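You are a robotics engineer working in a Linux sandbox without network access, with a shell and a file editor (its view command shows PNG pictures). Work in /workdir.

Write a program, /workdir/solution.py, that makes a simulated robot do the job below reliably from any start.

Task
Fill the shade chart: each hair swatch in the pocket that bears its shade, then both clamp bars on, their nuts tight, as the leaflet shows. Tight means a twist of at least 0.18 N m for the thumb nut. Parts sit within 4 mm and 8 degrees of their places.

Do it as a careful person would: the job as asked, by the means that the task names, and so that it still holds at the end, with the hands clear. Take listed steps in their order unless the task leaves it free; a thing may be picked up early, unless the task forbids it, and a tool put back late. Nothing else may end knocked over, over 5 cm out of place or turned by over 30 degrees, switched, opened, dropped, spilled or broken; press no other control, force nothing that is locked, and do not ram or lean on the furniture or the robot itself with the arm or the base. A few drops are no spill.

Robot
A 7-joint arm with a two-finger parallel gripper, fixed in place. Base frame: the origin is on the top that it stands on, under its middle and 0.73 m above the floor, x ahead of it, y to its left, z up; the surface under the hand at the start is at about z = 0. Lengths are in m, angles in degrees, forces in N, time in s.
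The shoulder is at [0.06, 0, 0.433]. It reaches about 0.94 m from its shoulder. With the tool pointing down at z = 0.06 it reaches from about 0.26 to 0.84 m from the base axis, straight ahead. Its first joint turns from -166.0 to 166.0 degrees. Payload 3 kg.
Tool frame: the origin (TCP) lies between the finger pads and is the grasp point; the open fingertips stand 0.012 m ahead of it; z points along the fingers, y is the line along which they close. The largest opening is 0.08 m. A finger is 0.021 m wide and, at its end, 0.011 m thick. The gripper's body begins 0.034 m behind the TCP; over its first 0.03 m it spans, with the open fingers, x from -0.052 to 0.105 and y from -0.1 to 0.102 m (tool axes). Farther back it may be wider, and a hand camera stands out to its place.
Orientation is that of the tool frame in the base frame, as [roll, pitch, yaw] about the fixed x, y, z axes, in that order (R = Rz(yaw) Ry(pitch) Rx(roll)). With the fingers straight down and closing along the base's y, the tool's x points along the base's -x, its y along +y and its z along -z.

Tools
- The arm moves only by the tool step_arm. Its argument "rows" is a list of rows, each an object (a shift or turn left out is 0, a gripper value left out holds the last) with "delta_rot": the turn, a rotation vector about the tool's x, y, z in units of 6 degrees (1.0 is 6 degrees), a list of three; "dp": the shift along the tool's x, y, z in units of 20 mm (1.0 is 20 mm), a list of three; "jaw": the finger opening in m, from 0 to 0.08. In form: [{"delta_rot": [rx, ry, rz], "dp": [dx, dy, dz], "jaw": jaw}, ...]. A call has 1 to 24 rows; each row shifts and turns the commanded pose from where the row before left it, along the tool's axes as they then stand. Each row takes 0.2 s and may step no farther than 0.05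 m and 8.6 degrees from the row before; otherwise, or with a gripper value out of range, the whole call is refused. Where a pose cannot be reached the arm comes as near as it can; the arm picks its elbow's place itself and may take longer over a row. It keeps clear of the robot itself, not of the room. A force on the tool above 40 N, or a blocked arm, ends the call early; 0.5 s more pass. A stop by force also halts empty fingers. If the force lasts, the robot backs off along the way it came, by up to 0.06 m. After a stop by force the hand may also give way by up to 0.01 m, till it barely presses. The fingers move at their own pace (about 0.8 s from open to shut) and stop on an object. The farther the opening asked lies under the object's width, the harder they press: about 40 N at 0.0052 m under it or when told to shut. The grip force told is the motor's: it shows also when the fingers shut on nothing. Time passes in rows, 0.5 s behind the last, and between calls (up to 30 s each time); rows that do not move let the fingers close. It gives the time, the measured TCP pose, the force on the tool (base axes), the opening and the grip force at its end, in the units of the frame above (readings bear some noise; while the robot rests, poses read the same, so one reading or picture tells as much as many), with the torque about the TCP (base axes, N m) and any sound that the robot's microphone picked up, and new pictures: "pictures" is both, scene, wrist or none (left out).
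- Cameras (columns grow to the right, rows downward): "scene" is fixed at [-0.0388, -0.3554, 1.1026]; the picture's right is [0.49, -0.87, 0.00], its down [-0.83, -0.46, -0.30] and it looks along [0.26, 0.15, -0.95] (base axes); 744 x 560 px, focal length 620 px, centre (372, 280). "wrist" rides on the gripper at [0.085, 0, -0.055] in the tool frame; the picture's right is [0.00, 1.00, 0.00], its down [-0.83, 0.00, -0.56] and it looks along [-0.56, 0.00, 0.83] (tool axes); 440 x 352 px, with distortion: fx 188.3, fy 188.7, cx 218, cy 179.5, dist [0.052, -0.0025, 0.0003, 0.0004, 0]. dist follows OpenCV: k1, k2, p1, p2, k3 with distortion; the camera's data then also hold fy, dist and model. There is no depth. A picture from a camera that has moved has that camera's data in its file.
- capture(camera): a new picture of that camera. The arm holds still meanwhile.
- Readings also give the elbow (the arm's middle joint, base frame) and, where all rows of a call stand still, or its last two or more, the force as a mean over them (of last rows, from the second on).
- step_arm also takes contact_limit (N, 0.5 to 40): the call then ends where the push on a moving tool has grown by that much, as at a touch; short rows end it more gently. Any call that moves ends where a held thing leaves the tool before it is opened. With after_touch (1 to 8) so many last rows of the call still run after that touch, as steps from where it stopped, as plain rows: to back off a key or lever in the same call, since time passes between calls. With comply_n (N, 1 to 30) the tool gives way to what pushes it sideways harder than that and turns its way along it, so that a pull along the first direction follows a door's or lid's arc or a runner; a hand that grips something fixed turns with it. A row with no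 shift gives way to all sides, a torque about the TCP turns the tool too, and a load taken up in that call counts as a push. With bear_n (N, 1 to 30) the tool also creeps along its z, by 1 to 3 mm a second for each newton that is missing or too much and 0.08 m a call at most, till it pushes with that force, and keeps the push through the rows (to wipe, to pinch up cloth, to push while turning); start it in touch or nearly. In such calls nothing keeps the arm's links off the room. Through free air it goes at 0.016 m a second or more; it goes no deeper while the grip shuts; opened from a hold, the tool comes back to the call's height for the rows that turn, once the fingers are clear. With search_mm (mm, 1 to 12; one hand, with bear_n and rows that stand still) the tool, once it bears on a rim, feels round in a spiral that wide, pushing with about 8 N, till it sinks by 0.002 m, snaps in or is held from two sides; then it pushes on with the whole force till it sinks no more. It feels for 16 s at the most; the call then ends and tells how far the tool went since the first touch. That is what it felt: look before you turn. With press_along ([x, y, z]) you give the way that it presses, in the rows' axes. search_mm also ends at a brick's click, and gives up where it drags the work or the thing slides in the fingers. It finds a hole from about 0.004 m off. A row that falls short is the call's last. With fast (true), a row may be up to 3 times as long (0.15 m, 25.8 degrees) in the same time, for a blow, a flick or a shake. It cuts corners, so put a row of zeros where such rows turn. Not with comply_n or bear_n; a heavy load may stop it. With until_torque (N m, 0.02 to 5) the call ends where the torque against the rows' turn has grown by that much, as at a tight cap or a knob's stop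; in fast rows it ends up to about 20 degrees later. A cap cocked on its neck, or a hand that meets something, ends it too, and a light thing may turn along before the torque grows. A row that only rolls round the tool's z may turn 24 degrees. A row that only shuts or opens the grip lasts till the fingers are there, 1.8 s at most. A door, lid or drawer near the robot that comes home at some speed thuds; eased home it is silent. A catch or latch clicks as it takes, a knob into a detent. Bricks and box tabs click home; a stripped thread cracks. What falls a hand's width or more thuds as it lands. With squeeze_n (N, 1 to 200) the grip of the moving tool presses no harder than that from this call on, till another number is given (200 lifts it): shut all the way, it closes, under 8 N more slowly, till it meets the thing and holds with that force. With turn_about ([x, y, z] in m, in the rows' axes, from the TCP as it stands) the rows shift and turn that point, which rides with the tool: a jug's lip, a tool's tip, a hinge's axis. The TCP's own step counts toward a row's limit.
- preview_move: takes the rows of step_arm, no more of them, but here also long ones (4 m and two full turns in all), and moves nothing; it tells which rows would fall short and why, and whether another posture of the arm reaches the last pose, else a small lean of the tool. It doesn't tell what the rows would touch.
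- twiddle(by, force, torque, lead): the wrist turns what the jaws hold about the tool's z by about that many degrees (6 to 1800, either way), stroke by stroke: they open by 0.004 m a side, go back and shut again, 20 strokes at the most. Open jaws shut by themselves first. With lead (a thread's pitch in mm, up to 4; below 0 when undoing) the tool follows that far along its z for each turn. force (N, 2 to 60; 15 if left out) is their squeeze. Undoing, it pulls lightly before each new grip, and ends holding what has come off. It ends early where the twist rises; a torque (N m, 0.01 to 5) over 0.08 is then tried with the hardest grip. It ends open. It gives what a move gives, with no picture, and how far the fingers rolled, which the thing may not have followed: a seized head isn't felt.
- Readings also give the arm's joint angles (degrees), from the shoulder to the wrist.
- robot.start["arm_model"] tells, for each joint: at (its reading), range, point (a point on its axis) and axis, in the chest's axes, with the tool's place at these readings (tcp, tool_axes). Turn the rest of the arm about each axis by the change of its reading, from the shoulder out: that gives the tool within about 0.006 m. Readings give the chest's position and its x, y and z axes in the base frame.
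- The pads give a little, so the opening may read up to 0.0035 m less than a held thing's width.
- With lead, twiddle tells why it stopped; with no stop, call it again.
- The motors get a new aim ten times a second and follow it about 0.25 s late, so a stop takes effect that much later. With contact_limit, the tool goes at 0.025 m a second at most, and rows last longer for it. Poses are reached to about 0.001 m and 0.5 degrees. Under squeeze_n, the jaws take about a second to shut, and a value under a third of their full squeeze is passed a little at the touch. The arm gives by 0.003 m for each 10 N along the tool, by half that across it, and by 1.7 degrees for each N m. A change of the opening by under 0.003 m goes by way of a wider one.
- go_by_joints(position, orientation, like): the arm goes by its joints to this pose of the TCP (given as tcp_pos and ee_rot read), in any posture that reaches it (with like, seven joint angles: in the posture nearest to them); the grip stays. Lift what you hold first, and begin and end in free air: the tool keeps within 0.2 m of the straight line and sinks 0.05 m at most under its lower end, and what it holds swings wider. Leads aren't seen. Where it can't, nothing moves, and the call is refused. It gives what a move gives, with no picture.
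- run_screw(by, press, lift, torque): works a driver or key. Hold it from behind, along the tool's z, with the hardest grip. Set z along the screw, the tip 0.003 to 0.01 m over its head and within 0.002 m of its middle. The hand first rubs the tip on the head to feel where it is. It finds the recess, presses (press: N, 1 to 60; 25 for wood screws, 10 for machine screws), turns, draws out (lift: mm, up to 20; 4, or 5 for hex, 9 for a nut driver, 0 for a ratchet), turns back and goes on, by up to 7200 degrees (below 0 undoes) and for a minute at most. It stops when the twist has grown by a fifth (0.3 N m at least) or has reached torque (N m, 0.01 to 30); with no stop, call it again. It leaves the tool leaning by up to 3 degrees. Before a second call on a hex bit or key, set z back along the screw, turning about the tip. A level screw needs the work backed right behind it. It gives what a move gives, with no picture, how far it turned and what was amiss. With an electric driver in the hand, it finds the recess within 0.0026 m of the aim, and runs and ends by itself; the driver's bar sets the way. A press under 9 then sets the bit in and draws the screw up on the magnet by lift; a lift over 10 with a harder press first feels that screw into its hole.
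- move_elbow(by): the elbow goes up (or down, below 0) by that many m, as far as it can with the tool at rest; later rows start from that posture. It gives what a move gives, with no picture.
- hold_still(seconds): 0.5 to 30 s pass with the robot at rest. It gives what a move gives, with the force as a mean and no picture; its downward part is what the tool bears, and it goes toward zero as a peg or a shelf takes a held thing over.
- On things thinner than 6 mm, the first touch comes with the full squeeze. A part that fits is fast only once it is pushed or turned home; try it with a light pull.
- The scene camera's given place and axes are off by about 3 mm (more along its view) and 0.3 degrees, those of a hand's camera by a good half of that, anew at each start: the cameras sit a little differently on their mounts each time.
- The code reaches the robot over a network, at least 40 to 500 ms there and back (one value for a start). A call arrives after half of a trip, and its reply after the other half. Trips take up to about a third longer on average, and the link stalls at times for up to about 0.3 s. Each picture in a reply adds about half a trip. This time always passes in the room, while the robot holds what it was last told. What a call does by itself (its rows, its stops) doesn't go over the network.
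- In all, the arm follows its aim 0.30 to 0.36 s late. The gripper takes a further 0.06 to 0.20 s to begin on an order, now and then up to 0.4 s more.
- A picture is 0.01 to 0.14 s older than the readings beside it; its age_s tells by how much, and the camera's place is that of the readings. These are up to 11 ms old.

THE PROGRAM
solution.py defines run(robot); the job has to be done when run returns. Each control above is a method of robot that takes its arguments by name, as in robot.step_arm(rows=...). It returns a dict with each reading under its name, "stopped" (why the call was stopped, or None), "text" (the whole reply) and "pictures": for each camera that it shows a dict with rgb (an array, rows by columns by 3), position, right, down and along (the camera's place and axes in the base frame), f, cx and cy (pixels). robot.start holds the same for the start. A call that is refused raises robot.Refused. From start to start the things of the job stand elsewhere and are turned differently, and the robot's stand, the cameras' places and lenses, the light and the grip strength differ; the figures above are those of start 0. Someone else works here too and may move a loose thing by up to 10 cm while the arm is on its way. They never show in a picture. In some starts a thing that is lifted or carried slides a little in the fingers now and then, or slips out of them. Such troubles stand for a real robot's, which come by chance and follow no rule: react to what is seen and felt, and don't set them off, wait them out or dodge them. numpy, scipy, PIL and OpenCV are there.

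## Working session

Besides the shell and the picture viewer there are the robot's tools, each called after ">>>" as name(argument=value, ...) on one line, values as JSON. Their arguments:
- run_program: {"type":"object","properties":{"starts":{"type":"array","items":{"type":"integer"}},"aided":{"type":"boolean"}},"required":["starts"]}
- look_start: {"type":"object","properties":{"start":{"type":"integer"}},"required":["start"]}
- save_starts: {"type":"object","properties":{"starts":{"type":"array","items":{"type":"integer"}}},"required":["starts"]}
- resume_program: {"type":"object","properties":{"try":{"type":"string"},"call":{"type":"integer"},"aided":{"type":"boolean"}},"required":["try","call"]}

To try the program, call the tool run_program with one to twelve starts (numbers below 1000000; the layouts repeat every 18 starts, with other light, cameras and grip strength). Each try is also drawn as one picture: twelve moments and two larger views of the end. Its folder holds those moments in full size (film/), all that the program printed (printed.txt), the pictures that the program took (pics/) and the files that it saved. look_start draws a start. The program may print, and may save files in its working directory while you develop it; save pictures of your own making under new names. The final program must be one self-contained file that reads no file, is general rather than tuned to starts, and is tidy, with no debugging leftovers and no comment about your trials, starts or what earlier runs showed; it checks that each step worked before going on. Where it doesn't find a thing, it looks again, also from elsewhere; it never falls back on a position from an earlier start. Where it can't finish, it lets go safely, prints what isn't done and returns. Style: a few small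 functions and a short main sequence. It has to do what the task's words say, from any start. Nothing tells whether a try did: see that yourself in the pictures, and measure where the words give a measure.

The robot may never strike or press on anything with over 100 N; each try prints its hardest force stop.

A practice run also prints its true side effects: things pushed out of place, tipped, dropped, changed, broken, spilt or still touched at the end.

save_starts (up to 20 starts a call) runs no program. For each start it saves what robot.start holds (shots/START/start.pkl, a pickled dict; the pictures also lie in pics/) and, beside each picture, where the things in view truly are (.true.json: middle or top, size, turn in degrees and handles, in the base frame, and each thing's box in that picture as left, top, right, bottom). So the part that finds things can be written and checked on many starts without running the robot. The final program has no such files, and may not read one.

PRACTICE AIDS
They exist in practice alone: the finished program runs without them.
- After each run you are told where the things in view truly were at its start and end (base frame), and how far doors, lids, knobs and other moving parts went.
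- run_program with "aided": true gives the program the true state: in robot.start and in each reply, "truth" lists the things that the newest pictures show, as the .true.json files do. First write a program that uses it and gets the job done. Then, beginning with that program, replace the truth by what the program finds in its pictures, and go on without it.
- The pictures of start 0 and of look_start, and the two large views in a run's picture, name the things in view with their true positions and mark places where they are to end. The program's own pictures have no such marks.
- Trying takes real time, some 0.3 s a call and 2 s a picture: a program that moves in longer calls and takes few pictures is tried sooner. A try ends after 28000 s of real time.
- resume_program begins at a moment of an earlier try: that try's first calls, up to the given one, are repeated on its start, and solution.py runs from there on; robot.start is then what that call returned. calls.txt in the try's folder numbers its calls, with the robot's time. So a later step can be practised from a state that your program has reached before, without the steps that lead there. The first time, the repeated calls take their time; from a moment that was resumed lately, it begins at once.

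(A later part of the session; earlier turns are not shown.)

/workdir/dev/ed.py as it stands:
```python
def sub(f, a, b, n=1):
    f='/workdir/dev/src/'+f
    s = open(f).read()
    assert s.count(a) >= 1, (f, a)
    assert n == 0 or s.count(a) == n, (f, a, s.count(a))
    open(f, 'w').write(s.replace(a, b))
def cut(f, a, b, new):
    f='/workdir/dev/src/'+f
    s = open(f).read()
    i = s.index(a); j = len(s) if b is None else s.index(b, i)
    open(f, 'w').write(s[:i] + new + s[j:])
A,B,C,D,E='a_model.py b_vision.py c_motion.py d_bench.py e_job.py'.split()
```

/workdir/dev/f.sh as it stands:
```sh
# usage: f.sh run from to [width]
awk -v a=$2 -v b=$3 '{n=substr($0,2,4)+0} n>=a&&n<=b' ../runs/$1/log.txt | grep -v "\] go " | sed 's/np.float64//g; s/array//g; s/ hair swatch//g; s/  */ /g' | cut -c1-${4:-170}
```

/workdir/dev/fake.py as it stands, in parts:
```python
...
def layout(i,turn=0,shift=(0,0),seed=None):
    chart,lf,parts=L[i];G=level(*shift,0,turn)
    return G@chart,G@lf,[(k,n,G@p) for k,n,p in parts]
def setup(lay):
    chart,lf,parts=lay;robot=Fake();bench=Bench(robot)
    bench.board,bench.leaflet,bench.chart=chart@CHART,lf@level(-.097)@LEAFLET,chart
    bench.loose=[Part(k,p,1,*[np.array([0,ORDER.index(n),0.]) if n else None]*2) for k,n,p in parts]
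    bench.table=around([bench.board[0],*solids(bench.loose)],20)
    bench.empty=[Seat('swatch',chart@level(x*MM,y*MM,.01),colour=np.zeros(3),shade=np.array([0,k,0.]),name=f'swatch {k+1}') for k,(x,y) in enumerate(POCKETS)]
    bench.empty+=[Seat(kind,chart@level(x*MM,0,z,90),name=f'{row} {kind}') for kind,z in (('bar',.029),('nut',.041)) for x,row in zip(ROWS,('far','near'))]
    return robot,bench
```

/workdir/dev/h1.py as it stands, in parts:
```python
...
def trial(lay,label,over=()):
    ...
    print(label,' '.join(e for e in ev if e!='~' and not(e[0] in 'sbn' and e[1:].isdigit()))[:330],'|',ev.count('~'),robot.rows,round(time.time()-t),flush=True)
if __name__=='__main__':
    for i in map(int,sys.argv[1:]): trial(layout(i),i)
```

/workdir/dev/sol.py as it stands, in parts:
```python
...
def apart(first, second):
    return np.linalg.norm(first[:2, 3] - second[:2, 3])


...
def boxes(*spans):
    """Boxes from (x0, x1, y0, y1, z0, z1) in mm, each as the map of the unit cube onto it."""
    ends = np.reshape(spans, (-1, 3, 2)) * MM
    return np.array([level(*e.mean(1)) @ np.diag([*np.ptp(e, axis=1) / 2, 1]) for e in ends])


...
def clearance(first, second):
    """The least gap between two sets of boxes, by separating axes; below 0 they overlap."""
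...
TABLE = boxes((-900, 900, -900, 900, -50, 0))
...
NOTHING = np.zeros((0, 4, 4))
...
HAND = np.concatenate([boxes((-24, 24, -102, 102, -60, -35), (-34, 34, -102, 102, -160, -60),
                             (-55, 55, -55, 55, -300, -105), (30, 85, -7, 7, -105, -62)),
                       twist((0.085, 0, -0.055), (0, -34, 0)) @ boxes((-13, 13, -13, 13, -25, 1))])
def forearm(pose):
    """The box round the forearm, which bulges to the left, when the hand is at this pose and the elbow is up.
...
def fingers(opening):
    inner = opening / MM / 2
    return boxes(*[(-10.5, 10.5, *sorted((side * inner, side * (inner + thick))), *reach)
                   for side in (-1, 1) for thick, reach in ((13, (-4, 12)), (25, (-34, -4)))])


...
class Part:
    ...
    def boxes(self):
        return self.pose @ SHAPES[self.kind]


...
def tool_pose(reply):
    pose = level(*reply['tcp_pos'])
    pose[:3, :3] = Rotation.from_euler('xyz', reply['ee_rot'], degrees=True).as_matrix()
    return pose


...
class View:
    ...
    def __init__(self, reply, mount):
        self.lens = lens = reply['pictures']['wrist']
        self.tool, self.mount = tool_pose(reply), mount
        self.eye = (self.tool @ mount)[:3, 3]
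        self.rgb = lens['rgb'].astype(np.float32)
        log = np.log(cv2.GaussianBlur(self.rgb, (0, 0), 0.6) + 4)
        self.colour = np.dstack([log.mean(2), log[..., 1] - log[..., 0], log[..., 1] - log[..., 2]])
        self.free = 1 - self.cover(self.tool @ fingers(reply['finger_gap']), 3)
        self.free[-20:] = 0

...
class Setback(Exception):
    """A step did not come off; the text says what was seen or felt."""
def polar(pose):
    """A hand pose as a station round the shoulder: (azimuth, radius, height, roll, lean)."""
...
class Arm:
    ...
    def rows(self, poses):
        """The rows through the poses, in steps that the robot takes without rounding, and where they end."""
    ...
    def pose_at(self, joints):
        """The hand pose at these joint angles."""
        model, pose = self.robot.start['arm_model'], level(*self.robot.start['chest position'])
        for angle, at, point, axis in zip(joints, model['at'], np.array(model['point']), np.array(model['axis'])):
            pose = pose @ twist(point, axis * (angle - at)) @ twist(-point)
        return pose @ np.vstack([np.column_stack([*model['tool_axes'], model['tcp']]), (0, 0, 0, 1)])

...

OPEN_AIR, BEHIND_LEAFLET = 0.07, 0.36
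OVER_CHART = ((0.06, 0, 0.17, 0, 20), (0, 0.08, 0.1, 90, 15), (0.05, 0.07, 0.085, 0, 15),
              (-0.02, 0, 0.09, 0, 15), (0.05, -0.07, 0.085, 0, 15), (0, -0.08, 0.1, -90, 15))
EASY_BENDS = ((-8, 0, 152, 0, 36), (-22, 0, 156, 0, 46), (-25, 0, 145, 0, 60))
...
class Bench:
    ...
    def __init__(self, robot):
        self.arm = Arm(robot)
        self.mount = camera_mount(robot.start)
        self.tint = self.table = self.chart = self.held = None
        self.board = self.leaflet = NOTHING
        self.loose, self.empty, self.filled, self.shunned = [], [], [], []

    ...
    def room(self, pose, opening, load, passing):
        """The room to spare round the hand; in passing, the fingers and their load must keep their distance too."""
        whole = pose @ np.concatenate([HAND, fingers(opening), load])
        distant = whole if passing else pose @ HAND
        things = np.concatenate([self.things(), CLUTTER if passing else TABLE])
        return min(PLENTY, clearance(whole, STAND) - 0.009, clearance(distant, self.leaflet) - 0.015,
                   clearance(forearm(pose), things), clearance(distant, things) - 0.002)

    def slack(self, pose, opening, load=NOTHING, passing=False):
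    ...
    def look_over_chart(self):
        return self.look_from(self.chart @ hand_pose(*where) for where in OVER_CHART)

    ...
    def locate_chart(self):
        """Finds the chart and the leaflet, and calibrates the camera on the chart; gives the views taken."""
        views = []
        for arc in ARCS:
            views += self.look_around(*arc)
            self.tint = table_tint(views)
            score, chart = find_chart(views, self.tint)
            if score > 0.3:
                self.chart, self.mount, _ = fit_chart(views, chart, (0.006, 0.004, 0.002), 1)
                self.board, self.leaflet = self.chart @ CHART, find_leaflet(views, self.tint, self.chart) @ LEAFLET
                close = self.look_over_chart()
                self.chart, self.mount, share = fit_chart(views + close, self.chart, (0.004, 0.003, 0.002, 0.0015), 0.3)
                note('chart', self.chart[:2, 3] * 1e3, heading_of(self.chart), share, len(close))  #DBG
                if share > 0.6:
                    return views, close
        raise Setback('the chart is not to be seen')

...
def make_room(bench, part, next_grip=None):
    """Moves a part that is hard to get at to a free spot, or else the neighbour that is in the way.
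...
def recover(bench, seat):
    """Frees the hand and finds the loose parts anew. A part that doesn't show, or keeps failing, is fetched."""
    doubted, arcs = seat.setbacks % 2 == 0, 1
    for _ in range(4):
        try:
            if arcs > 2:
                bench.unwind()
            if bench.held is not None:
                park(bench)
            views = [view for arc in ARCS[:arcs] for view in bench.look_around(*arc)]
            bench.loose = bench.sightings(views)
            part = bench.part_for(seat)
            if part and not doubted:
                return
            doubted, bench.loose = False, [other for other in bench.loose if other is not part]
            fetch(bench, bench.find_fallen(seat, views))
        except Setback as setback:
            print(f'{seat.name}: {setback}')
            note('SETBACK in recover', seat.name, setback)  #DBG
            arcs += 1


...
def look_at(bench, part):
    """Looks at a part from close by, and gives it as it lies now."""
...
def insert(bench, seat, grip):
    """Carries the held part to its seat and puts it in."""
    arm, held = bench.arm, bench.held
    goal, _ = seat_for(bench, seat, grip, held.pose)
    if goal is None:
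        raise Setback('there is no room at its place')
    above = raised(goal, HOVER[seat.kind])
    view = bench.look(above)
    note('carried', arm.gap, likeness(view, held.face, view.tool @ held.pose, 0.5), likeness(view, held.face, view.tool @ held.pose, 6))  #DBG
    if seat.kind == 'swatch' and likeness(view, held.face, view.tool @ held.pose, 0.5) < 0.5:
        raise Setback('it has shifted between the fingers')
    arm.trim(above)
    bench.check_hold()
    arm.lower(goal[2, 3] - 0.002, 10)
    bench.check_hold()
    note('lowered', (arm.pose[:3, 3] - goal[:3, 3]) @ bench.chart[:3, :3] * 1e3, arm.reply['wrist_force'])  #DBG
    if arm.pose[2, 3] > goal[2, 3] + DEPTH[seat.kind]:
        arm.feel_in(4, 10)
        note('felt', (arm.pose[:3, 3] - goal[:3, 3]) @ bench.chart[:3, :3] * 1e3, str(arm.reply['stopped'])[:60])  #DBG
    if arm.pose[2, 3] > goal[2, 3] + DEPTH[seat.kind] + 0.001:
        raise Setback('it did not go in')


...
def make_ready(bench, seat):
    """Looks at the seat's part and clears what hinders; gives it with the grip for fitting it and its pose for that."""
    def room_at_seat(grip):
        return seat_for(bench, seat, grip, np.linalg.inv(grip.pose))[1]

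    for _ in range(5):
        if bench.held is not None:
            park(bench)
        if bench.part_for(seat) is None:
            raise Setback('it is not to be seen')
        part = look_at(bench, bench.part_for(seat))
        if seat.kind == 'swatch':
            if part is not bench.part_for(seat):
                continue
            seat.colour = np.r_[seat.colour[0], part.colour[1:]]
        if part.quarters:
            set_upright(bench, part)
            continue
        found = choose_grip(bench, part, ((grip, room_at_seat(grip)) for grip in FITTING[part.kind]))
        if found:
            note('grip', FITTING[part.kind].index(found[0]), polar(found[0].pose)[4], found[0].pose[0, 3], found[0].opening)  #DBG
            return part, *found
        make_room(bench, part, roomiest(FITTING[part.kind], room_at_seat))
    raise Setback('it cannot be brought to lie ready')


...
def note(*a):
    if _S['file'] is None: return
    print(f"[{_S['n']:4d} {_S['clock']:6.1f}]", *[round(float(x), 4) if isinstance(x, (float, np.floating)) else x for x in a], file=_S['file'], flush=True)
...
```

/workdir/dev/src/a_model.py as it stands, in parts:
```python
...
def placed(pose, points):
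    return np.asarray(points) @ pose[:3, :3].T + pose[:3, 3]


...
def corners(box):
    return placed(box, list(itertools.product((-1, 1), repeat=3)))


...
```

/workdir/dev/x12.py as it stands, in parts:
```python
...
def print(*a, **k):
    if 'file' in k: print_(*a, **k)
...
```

>>> run_program(starts=[0,3,8,16,2,13], aided=true)

```text
start 0: the program ran to its end; ended at 3396 s after 1416 calls; force stops 0; side effects: none; picture: runs/046_start0/film.png
truly, at the start (base frame, m): black hair swatch middle [0.376, 0.142, 0.009], turned -85.0 degrees; brown hair swatch middle [0.427, -0.365, 0.009], turned -110.0 degrees; gold hair swatch middle [0.24, 0.251, 0.009], turned -122.0 degrees; cream hair swatch middle [0.117, -0.306, 0.009], turned -91.0 degrees; grey hair swatch middle [0.285, -0.54, 0.009], turned -79.0 degrees; orange hair swatch middle [0.4, 0.227, 0.009], turned -93.0 degrees; red hair swatch middle [0.064, -0.451, 0.009], turned -108.0 degrees; purple hair swatch middle [0.253, -0.359, 0.009], turned -81.0 degrees; blue hair swatch middle [0.437, 0.305, 0.009], turned -97.0 degrees; green hair swatch middle [0.2, -0.418, 0.009], turned -119.0 degrees; clamp bar middle [0.35, 0.107, 0.006], turned -3.0 degrees; clamp bar middle [0.279, -0.31, 0.006], turned -10.0 degrees; thumb nut middle [0.5, 0.17, 0.009], turned -96.0 degrees; thumb nut middle [0.353, -0.465, 0.009], turned -70.0 degrees; leaflet middle [0.593, -0.145, 0.133], turned -100.0 degrees
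truly, at the end (base frame, m): black hair swatch middle [0.376, 0.142, 0.009], turned -85.0 degrees; brown hair swatch middle [0.368, -0.362, 0.009], turned -108.0 degrees; gold hair swatch middle [0.339, -0.061, 0.019], turned -99.0 degrees; cream hair swatch middle [0.117, -0.306, 0.009], turned -91.0 degrees; grey hair swatch middle [0.285, -0.54, 0.009], turned -79.0 degrees; orange hair swatch middle [0.401, 0.227, 0.009], turned -93.0 degrees; red hair swatch middle [0.064, -0.451, 0.009], turned -108.0 degrees; pink hair swatch middle [0.243, -0.004, 0.019], turned -101.0 degrees; purple hair swatch middle [0.253, -0.359, 0.009], turned -81.0 degrees; blue hair swatch middle [0.437, 0.305, 0.009], turned -97.0 degrees; teal hair swatch middle [0.216, -0.153, 0.019], turned -101.0 degrees; green hair swatch middle [0.2, -0.418, 0.009], turned -119.0 degrees; clamp bar middle [0.045, -0.301, 0.006], turned -123.0 degrees; clamp bar middle [0.14, -0.492, 0.006], turned -81.0 degrees; thumb nut middle [0.5, 0.17, 0.009], turned -96.0 degrees; thumb nut middle [0.353, -0.465, 0.009], turned -70.0 degrees
swatch 8: it is not to be seen
swatch 8: the fingers met something on the way down
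swatch 8: the fingers met something on the way down
swatch 8: the fingers met something on the way down
swatch 8: there is no room to get there
ok swatch [0.1722, 0.0985]
ok swatch [0.1136, 0.2627]
swatch 3: it is not to be seen
swatch 3: there is no room for the fingers where it has fallen
swatch 3: the fingers closed to 5 mm
swatch 3: the fingers closed to 5 mm
swatch 3: there is no room for the fingers where it has fallen
swatch 3: it is not to be seen
swatch 3: there is no room for the fingers where it has fallen
swatch 3: the fingers closed to 5 mm
swatch 3: there is no room for the fingers where it has fallen
swatch 3: the fingers closed to 0 mm
swatch 3: it does not lie where it was seen
swatch 3: the fingers closed to 0 mm
swatch 3: there is no room for the fingers where it has fallen
swatch 3: the fingers closed to 0 mm
ok swatch [0.1463, 0.1609]
failed swatch [0.5492, -0.3922] the fingers met something on the way down

start 3: the program ran to its end; ended at 386 s after 178 calls; force stops 0; side effects: none; picture: runs/046_start3/film.png
truly, at the start (base frame, m): black hair swatch middle [0.452, 0.093, 0.009], turned -98.0 degrees; brown hair swatch middle [0.386, -0.397, 0.009], turned -84.0 degrees; cream hair swatch middle [0.088, -0.269, 0.009], turned -70.0 degrees; grey hair swatch middle [0.253, -0.521, 0.009], turned -65.0 degrees; orange hair swatch middle [0.47, 0.225, 0.009], turned -109.0 degrees; red hair swatch middle [0.086, -0.425, 0.009], turned -87.0 degrees; purple hair swatch middle [0.194, -0.33, 0.009], turned -137.0 degrees; blue hair swatch middle [0.431, 0.333, 0.009], turned -87.0 degrees; green hair swatch middle [0.189, -0.42, 0.009], turned -98.0 degrees; clamp bar middle [0.263, 0.125, 0.006], turned -1.0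 degrees; clamp bar middle [0.279, -0.31, 0.006], turned -10.0 degrees; thumb nut middle [0.495, 0.147, 0.009], turned -71.0 degrees; thumb nut middle [0.483, -0.413, 0.009], turned -112.0 degrees; leaflet middle [0.593, -0.145, 0.133], turned -100.0 degrees
truly, at the end (base frame, m): black hair swatch middle [0.452, 0.093, 0.009], turned -98.0 degrees; brown hair swatch middle [0.386, -0.397, 0.009], turned -84.0 degrees; gold hair swatch middle [0.339, -0.06, 0.019], turned -101.0 degrees; cream hair swatch middle [0.088, -0.269, 0.009], turned -70.0 degrees; grey hair swatch middle [0.253, -0.521, 0.009], turned -65.0 degrees; orange hair swatch middle [0.47, 0.225, 0.009], turned -109.0 degrees; red hair swatch middle [0.086, -0.425, 0.009], turned -87.0 degrees; pink hair swatch middle [0.243, -0.004, 0.019], turned -101.0 degrees; purple hair swatch middle [0.194, -0.33, 0.009], turned -137.0 degrees; blue hair swatch middle [0.431, 0.333, 0.009], turned -87.0 degrees; teal hair swatch middle [0.266, 0.346, 0.009], turned -102.0 degrees; green hair swatch middle [0.189, -0.42, 0.009], turned -98.0 degrees; clamp bar middle [0.263, 0.125, 0.006], turned -1.0 degrees; clamp bar middle [0.279, -0.31, 0.006], turned -10.0 degrees; thumb nut middle [0.527, -0.424, 0.009], turned 144.0 degrees; thumb nut middle [0.482, -0.413, 0.009], turned -112.0 degrees
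ok swatch [0.1135, 0.272]
failed nut [0.5263, -0.4253] the arm cannot reach there
ok swatch [0.1966, 0.193]

start 8: the program ran to its end; ended at 635 s after 252 calls; force stops 0; side effects: none; picture: runs/046_start8/film.png
truly, at the start (base frame, m): black hair swatch middle [0.455, 0.203, 0.009], turned -84.0 degrees; brown hair swatch middle [0.3, -0.291, 0.009], turned -119.0 degrees; cream hair swatch middle [0.174, -0.271, 0.009], turned -77.0 degrees; grey hair swatch middle [0.436, -0.424, 0.009], turned -122.0 degrees; orange hair swatch middle [0.376, 0.288, 0.009], turned -87.0 degrees; red hair swatch middle [0.259, -0.46, 0.009], turned -81.0 degrees; pink hair swatch middle [0.258, 0.256, 0.009], turned -126.0 degrees; purple hair swatch middle [0.319, -0.211, 0.009], turned -110.0 degrees; blue hair swatch middle [0.471, 0.382, 0.009], turned -98.0 degrees; teal hair swatch middle [0.273, 0.415, 0.009], turned -106.0 degrees; green hair swatch middle [0.119, -0.347, 0.009], turned -74.0 degrees; clamp bar middle [0.358, 0.19, 0.006], turned -10.0 degrees; clamp bar middle [0.28, -0.239, 0.006], turned -10.0 degrees; thumb nut middle [0.55, 0.238, 0.009], turned -87.0 degrees; thumb nut middle [0.484, -0.348, 0.009], turned -111.0 degrees; leaflet middle [0.589, -0.072, 0.133], turned -100.0 degrees
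truly, at the end (base frame, m): black hair swatch middle [0.455, 0.203, 0.009], turned -84.0 degrees; brown hair swatch middle [0.3, -0.291, 0.009], turned -119.0 degrees; gold hair swatch middle [0.339, 0.01, 0.019], turned -99.0 degrees; cream hair swatch middle [0.174, -0.271, 0.009], turned -77.0 degrees; grey hair swatch middle [0.23, -0.386, 0.009], turned -154.0 degrees; orange hair swatch middle [0.376, 0.288, 0.009], turned -87.0 degrees; red hair swatch middle [0.172, -0.499, 0.009], turned -89.0 degrees; pink hair swatch middle [0.243, 0.067, 0.019], turned -101.0 degrees; purple hair swatch middle [0.319, -0.211, 0.009], turned -110.0 degrees; blue hair swatch middle [0.471, 0.382, 0.009], turned -98.0 degrees; teal hair swatch middle [0.273, 0.415, 0.009], turned -106.0 degrees; green hair swatch middle [0.119, -0.347, 0.009], turned -74.0 degrees; clamp bar middle [0.358, 0.19, 0.006], turned -10.0 degrees; clamp bar middle [0.28, -0.239, 0.006], turned -10.0 degrees; thumb nut middle [0.151, -0.419, 0.009], turned 168.0 degrees; thumb nut middle [0.394, -0.372, 0.009], turned -84.0 degrees
ok nut [0.5419, -0.3419]
ok nut [0.4975, -0.3017]
ok swatch [0.1295, 0.2318]
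ok swatch [0.0983, 0.2424]

start 16: the program ran to its end; ended at 397 s after 187 calls; force stops 0; side effects: none; picture: runs/046_start16/film.png
truly, at the start (base frame, m): black hair swatch middle [0.237, 0.416, 0.009], turned -49.0 degrees; brown hair swatch middle [0.498, -0.017, 0.009], turned -84.0 degrees; gold hair swatch middle [-0.081, 0.296, 0.009], turned -60.0 degrees; cream hair swatch middle [0.308, -0.164, 0.009], turned -26.0 degrees; grey hair swatch middle [0.608, -0.143, 0.009], turned -33.0 degrees; orange hair swatch middle [0.099, 0.421, 0.009], turned -47.0 degrees; red hair swatch middle [0.429, -0.267, 0.009], turned -82.0 degrees; pink hair swatch middle [0.032, 0.293, 0.009], turned -64.0 degrees; purple hair swatch middle [0.526, -0.106, 0.009], turned -56.0 degrees; blue hair swatch middle [0.093, 0.532, 0.009], turned -66.0 degrees; teal hair swatch middle [-0.026, 0.44, 0.009], turned -27.0 degrees; green hair swatch middle [0.4, -0.197, 0.009], turned -80.0 degrees; clamp bar middle [0.169, 0.338, 0.006], turned 35.0 degrees; clamp bar middle [0.417, -0.021, 0.006], turned 35.0 degrees; thumb nut middle [0.215, 0.487, 0.009], turned -76.0 degrees; thumb nut middle [0.59, -0.022, 0.009], turned -18.0 degrees
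truly, at the end (base frame, m): black hair swatch middle [0.237, 0.416, 0.009], turned -49.0 degrees; brown hair swatch middle [0.498, -0.017, 0.009], turned -84.0 degrees; gold hair swatch middle [0.283, 0.197, 0.019], turned -54.0 degrees; cream hair swatch middle [0.308, -0.164, 0.009], turned -26.0 degrees; grey hair swatch middle [0.608, -0.143, 0.009], turned -33.0 degrees; orange hair swatch middle [0.369, 0.073, 0.019], turned -55.0 degrees; red hair swatch middle [0.429, -0.267, 0.009], turned -82.0 degrees; pink hair swatch middle [0.162, 0.486, 0.009], turned -13.0 degrees; purple hair swatch middle [0.526, -0.106, 0.009], turned -56.0 degrees; blue hair swatch middle [0.093, 0.532, 0.009], turned -66.0 degrees; teal hair swatch middle [-0.026, 0.44, 0.009], turned -27.0 degrees; green hair swatch middle [0.4, -0.197, 0.009], turned -80.0 degrees; clamp bar middle [0.502, -0.17, 0.006], turned -21.0 degrees; clamp bar middle [0.417, -0.021, 0.006], turned 35.0 degrees; thumb nut middle [0.215, 0.487, 0.009], turned -76.0 degrees; thumb nut middle [0.59, -0.022, 0.009], turned -18.0 degrees
ok swatch [-0.0052, 0.2693]
ok swatch [0.0316, 0.2456]

start 2: the program ran to its end; ended at 233 s after 88 calls; force stops 0; side effects: none; picture: runs/046_start2/film.png
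truly, at the start (base frame, m): black hair swatch middle [0.403, 0.076, 0.009], turned -104.0 degrees; brown hair swatch middle [0.321, -0.286, 0.009], turned -116.0 degrees; gold hair swatch middle [0.298, 0.25, 0.009], turned -102.0 degrees; cream hair swatch middle [0.116, -0.363, 0.009], turned -97.0 degrees; grey hair swatch middle [0.352, -0.5, 0.009], turned -79.0 degrees; orange hair swatch middle [0.395, 0.203, 0.009], turned -97.0 degrees; red hair swatch middle [0.141, -0.465, 0.009], turned -106.0 degrees; pink hair swatch middle [0.304, 0.184, 0.009], turned -136.0 degrees; purple hair swatch middle [0.265, -0.361, 0.009], turned -126.0 degrees; blue hair swatch middle [0.504, 0.302, 0.009], turned -85.0 degrees; green hair swatch middle [0.177, -0.414, 0.009], turned -92.0 degrees; clamp bar middle [0.358, 0.119, 0.006], turned -10.0 degrees; clamp bar middle [0.279, -0.31, 0.006], turned -10.0 degrees; thumb nut middle [0.504, 0.186, 0.009], turned -104.0 degrees; thumb nut middle [0.429, -0.444, 0.009], turned -102.0 degrees; leaflet middle [0.593, -0.145, 0.133], turned -100.0 degrees
truly, at the end (base frame, m): black hair swatch middle [0.403, 0.076, 0.009], turned -104.0 degrees; brown hair swatch middle [0.321, -0.286, 0.009], turned -116.0 degrees; gold hair swatch middle [0.298, 0.25, 0.009], turned -102.0 degrees; cream hair swatch middle [0.116, -0.363, 0.009], turned -97.0 degrees; grey hair swatch middle [0.352, -0.5, 0.009], turned -79.0 degrees; orange hair swatch middle [0.395, 0.203, 0.009], turned -97.0 degrees; red hair swatch middle [0.141, -0.465, 0.009], turned -106.0 degrees; pink hair swatch middle [0.304, 0.184, 0.009], turned -136.0 degrees; purple hair swatch middle [0.265, -0.361, 0.009], turned -126.0 degrees; blue hair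 swatch middle [0.504, 0.303, 0.009], turned -85.0 degrees; green hair swatch middle [0.177, -0.414, 0.009], turned -92.0 degrees; clamp bar middle [0.358, 0.119, 0.006], turned -10.0 degrees; clamp bar middle [0.279, -0.31, 0.006], turned -10.0 degrees; thumb nut middle [0.504, 0.186, 0.009], turned -104.0 degrees; thumb nut middle [0.195, -0.507, 0.009], turned -72.0 degrees
failed nut [0.5015, -0.3974] the fingers met something on the way down
failed swatch [0.1433, 0.2287] the fingers closed to 0 mm

start 13: the program ran to its end; ended at 418 s after 173 calls; force stops 0; side effects: none; picture: runs/046_start13/film.png
truly, at the start (base frame, m): black hair swatch middle [0.403, 0.209, 0.009], turned -95.0 degrees; brown hair swatch middle [0.37, -0.327, 0.009], turned -99.0 degrees; gold hair swatch middle [0.181, 0.352, 0.009], turned -84.0 degrees; cream hair swatch middle [0.189, -0.247, 0.009], turned -89.0 degrees; grey hair swatch middle [0.364, -0.457, 0.009], turned -133.0 degrees; orange hair swatch middle [0.452, 0.299, 0.009], turned -79.0 degrees; red hair swatch middle [0.13, -0.397, 0.009], turned -124.0 degrees; pink hair swatch middle [0.302, 0.268, 0.009], turned -112.0 degrees; purple hair swatch middle [0.248, -0.397, 0.009], turned -122.0 degrees; blue hair swatch middle [0.458, 0.38, 0.009], turned -122.0 degrees; teal hair swatch middle [0.315, 0.42, 0.009], turned -117.0 degrees; green hair swatch middle [0.105, -0.284, 0.009], turned -72.0 degrees; clamp bar middle [0.358, 0.19, 0.006], turned -10.0 degrees; clamp bar middle [0.28, -0.239, 0.006], turned -10.0 degrees; thumb nut middle [0.502, 0.252, 0.009], turned -110.0 degrees; thumb nut middle [0.475, -0.346, 0.009], turned -111.0 degrees
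truly, at the end (base frame, m): black hair swatch middle [0.403, 0.209, 0.009], turned -95.0 degrees; brown hair swatch middle [0.346, 0.048, 0.019], turned -102.0 degrees; gold hair swatch middle [0.181, 0.352, 0.009], turned -84.0 degrees; cream hair swatch middle [0.189, -0.247, 0.009], turned -89.0 degrees; grey hair swatch middle [0.364, -0.457, 0.009], turned -133.0 degrees; orange hair swatch middle [0.452, 0.299, 0.009], turned -79.0 degrees; red hair swatch middle [0.13, -0.397, 0.009], turned -124.0 degrees; pink hair swatch middle [0.302, 0.268, 0.009], turned -112.0 degrees; purple hair swatch middle [0.247, -0.398, 0.009], turned -122.0 degrees; blue hair swatch middle [0.458, 0.38, 0.009], turned -122.0 degrees; teal hair swatch middle [0.315, 0.42, 0.009], turned -117.0 degrees; green hair swatch middle [0.105, -0.284, 0.009], turned -72.0 degrees; clamp bar middle [0.358, 0.19, 0.006], turned -10.0 degrees; clamp bar middle [0.174, -0.303, 0.006], turned -159.0 degrees; thumb nut middle [0.528, -0.317, 0.009], turned 150.0 degrees; thumb nut middle [0.199, -0.428, 0.009], turned -93.0 degrees
ok swatch [0.4789, -0.3003]
failed nut [0.5281, -0.3175] the arm did not get there (stopped in row 14: the arm was blocked (hand on something outside); the commanded pose is now the measured one)
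```

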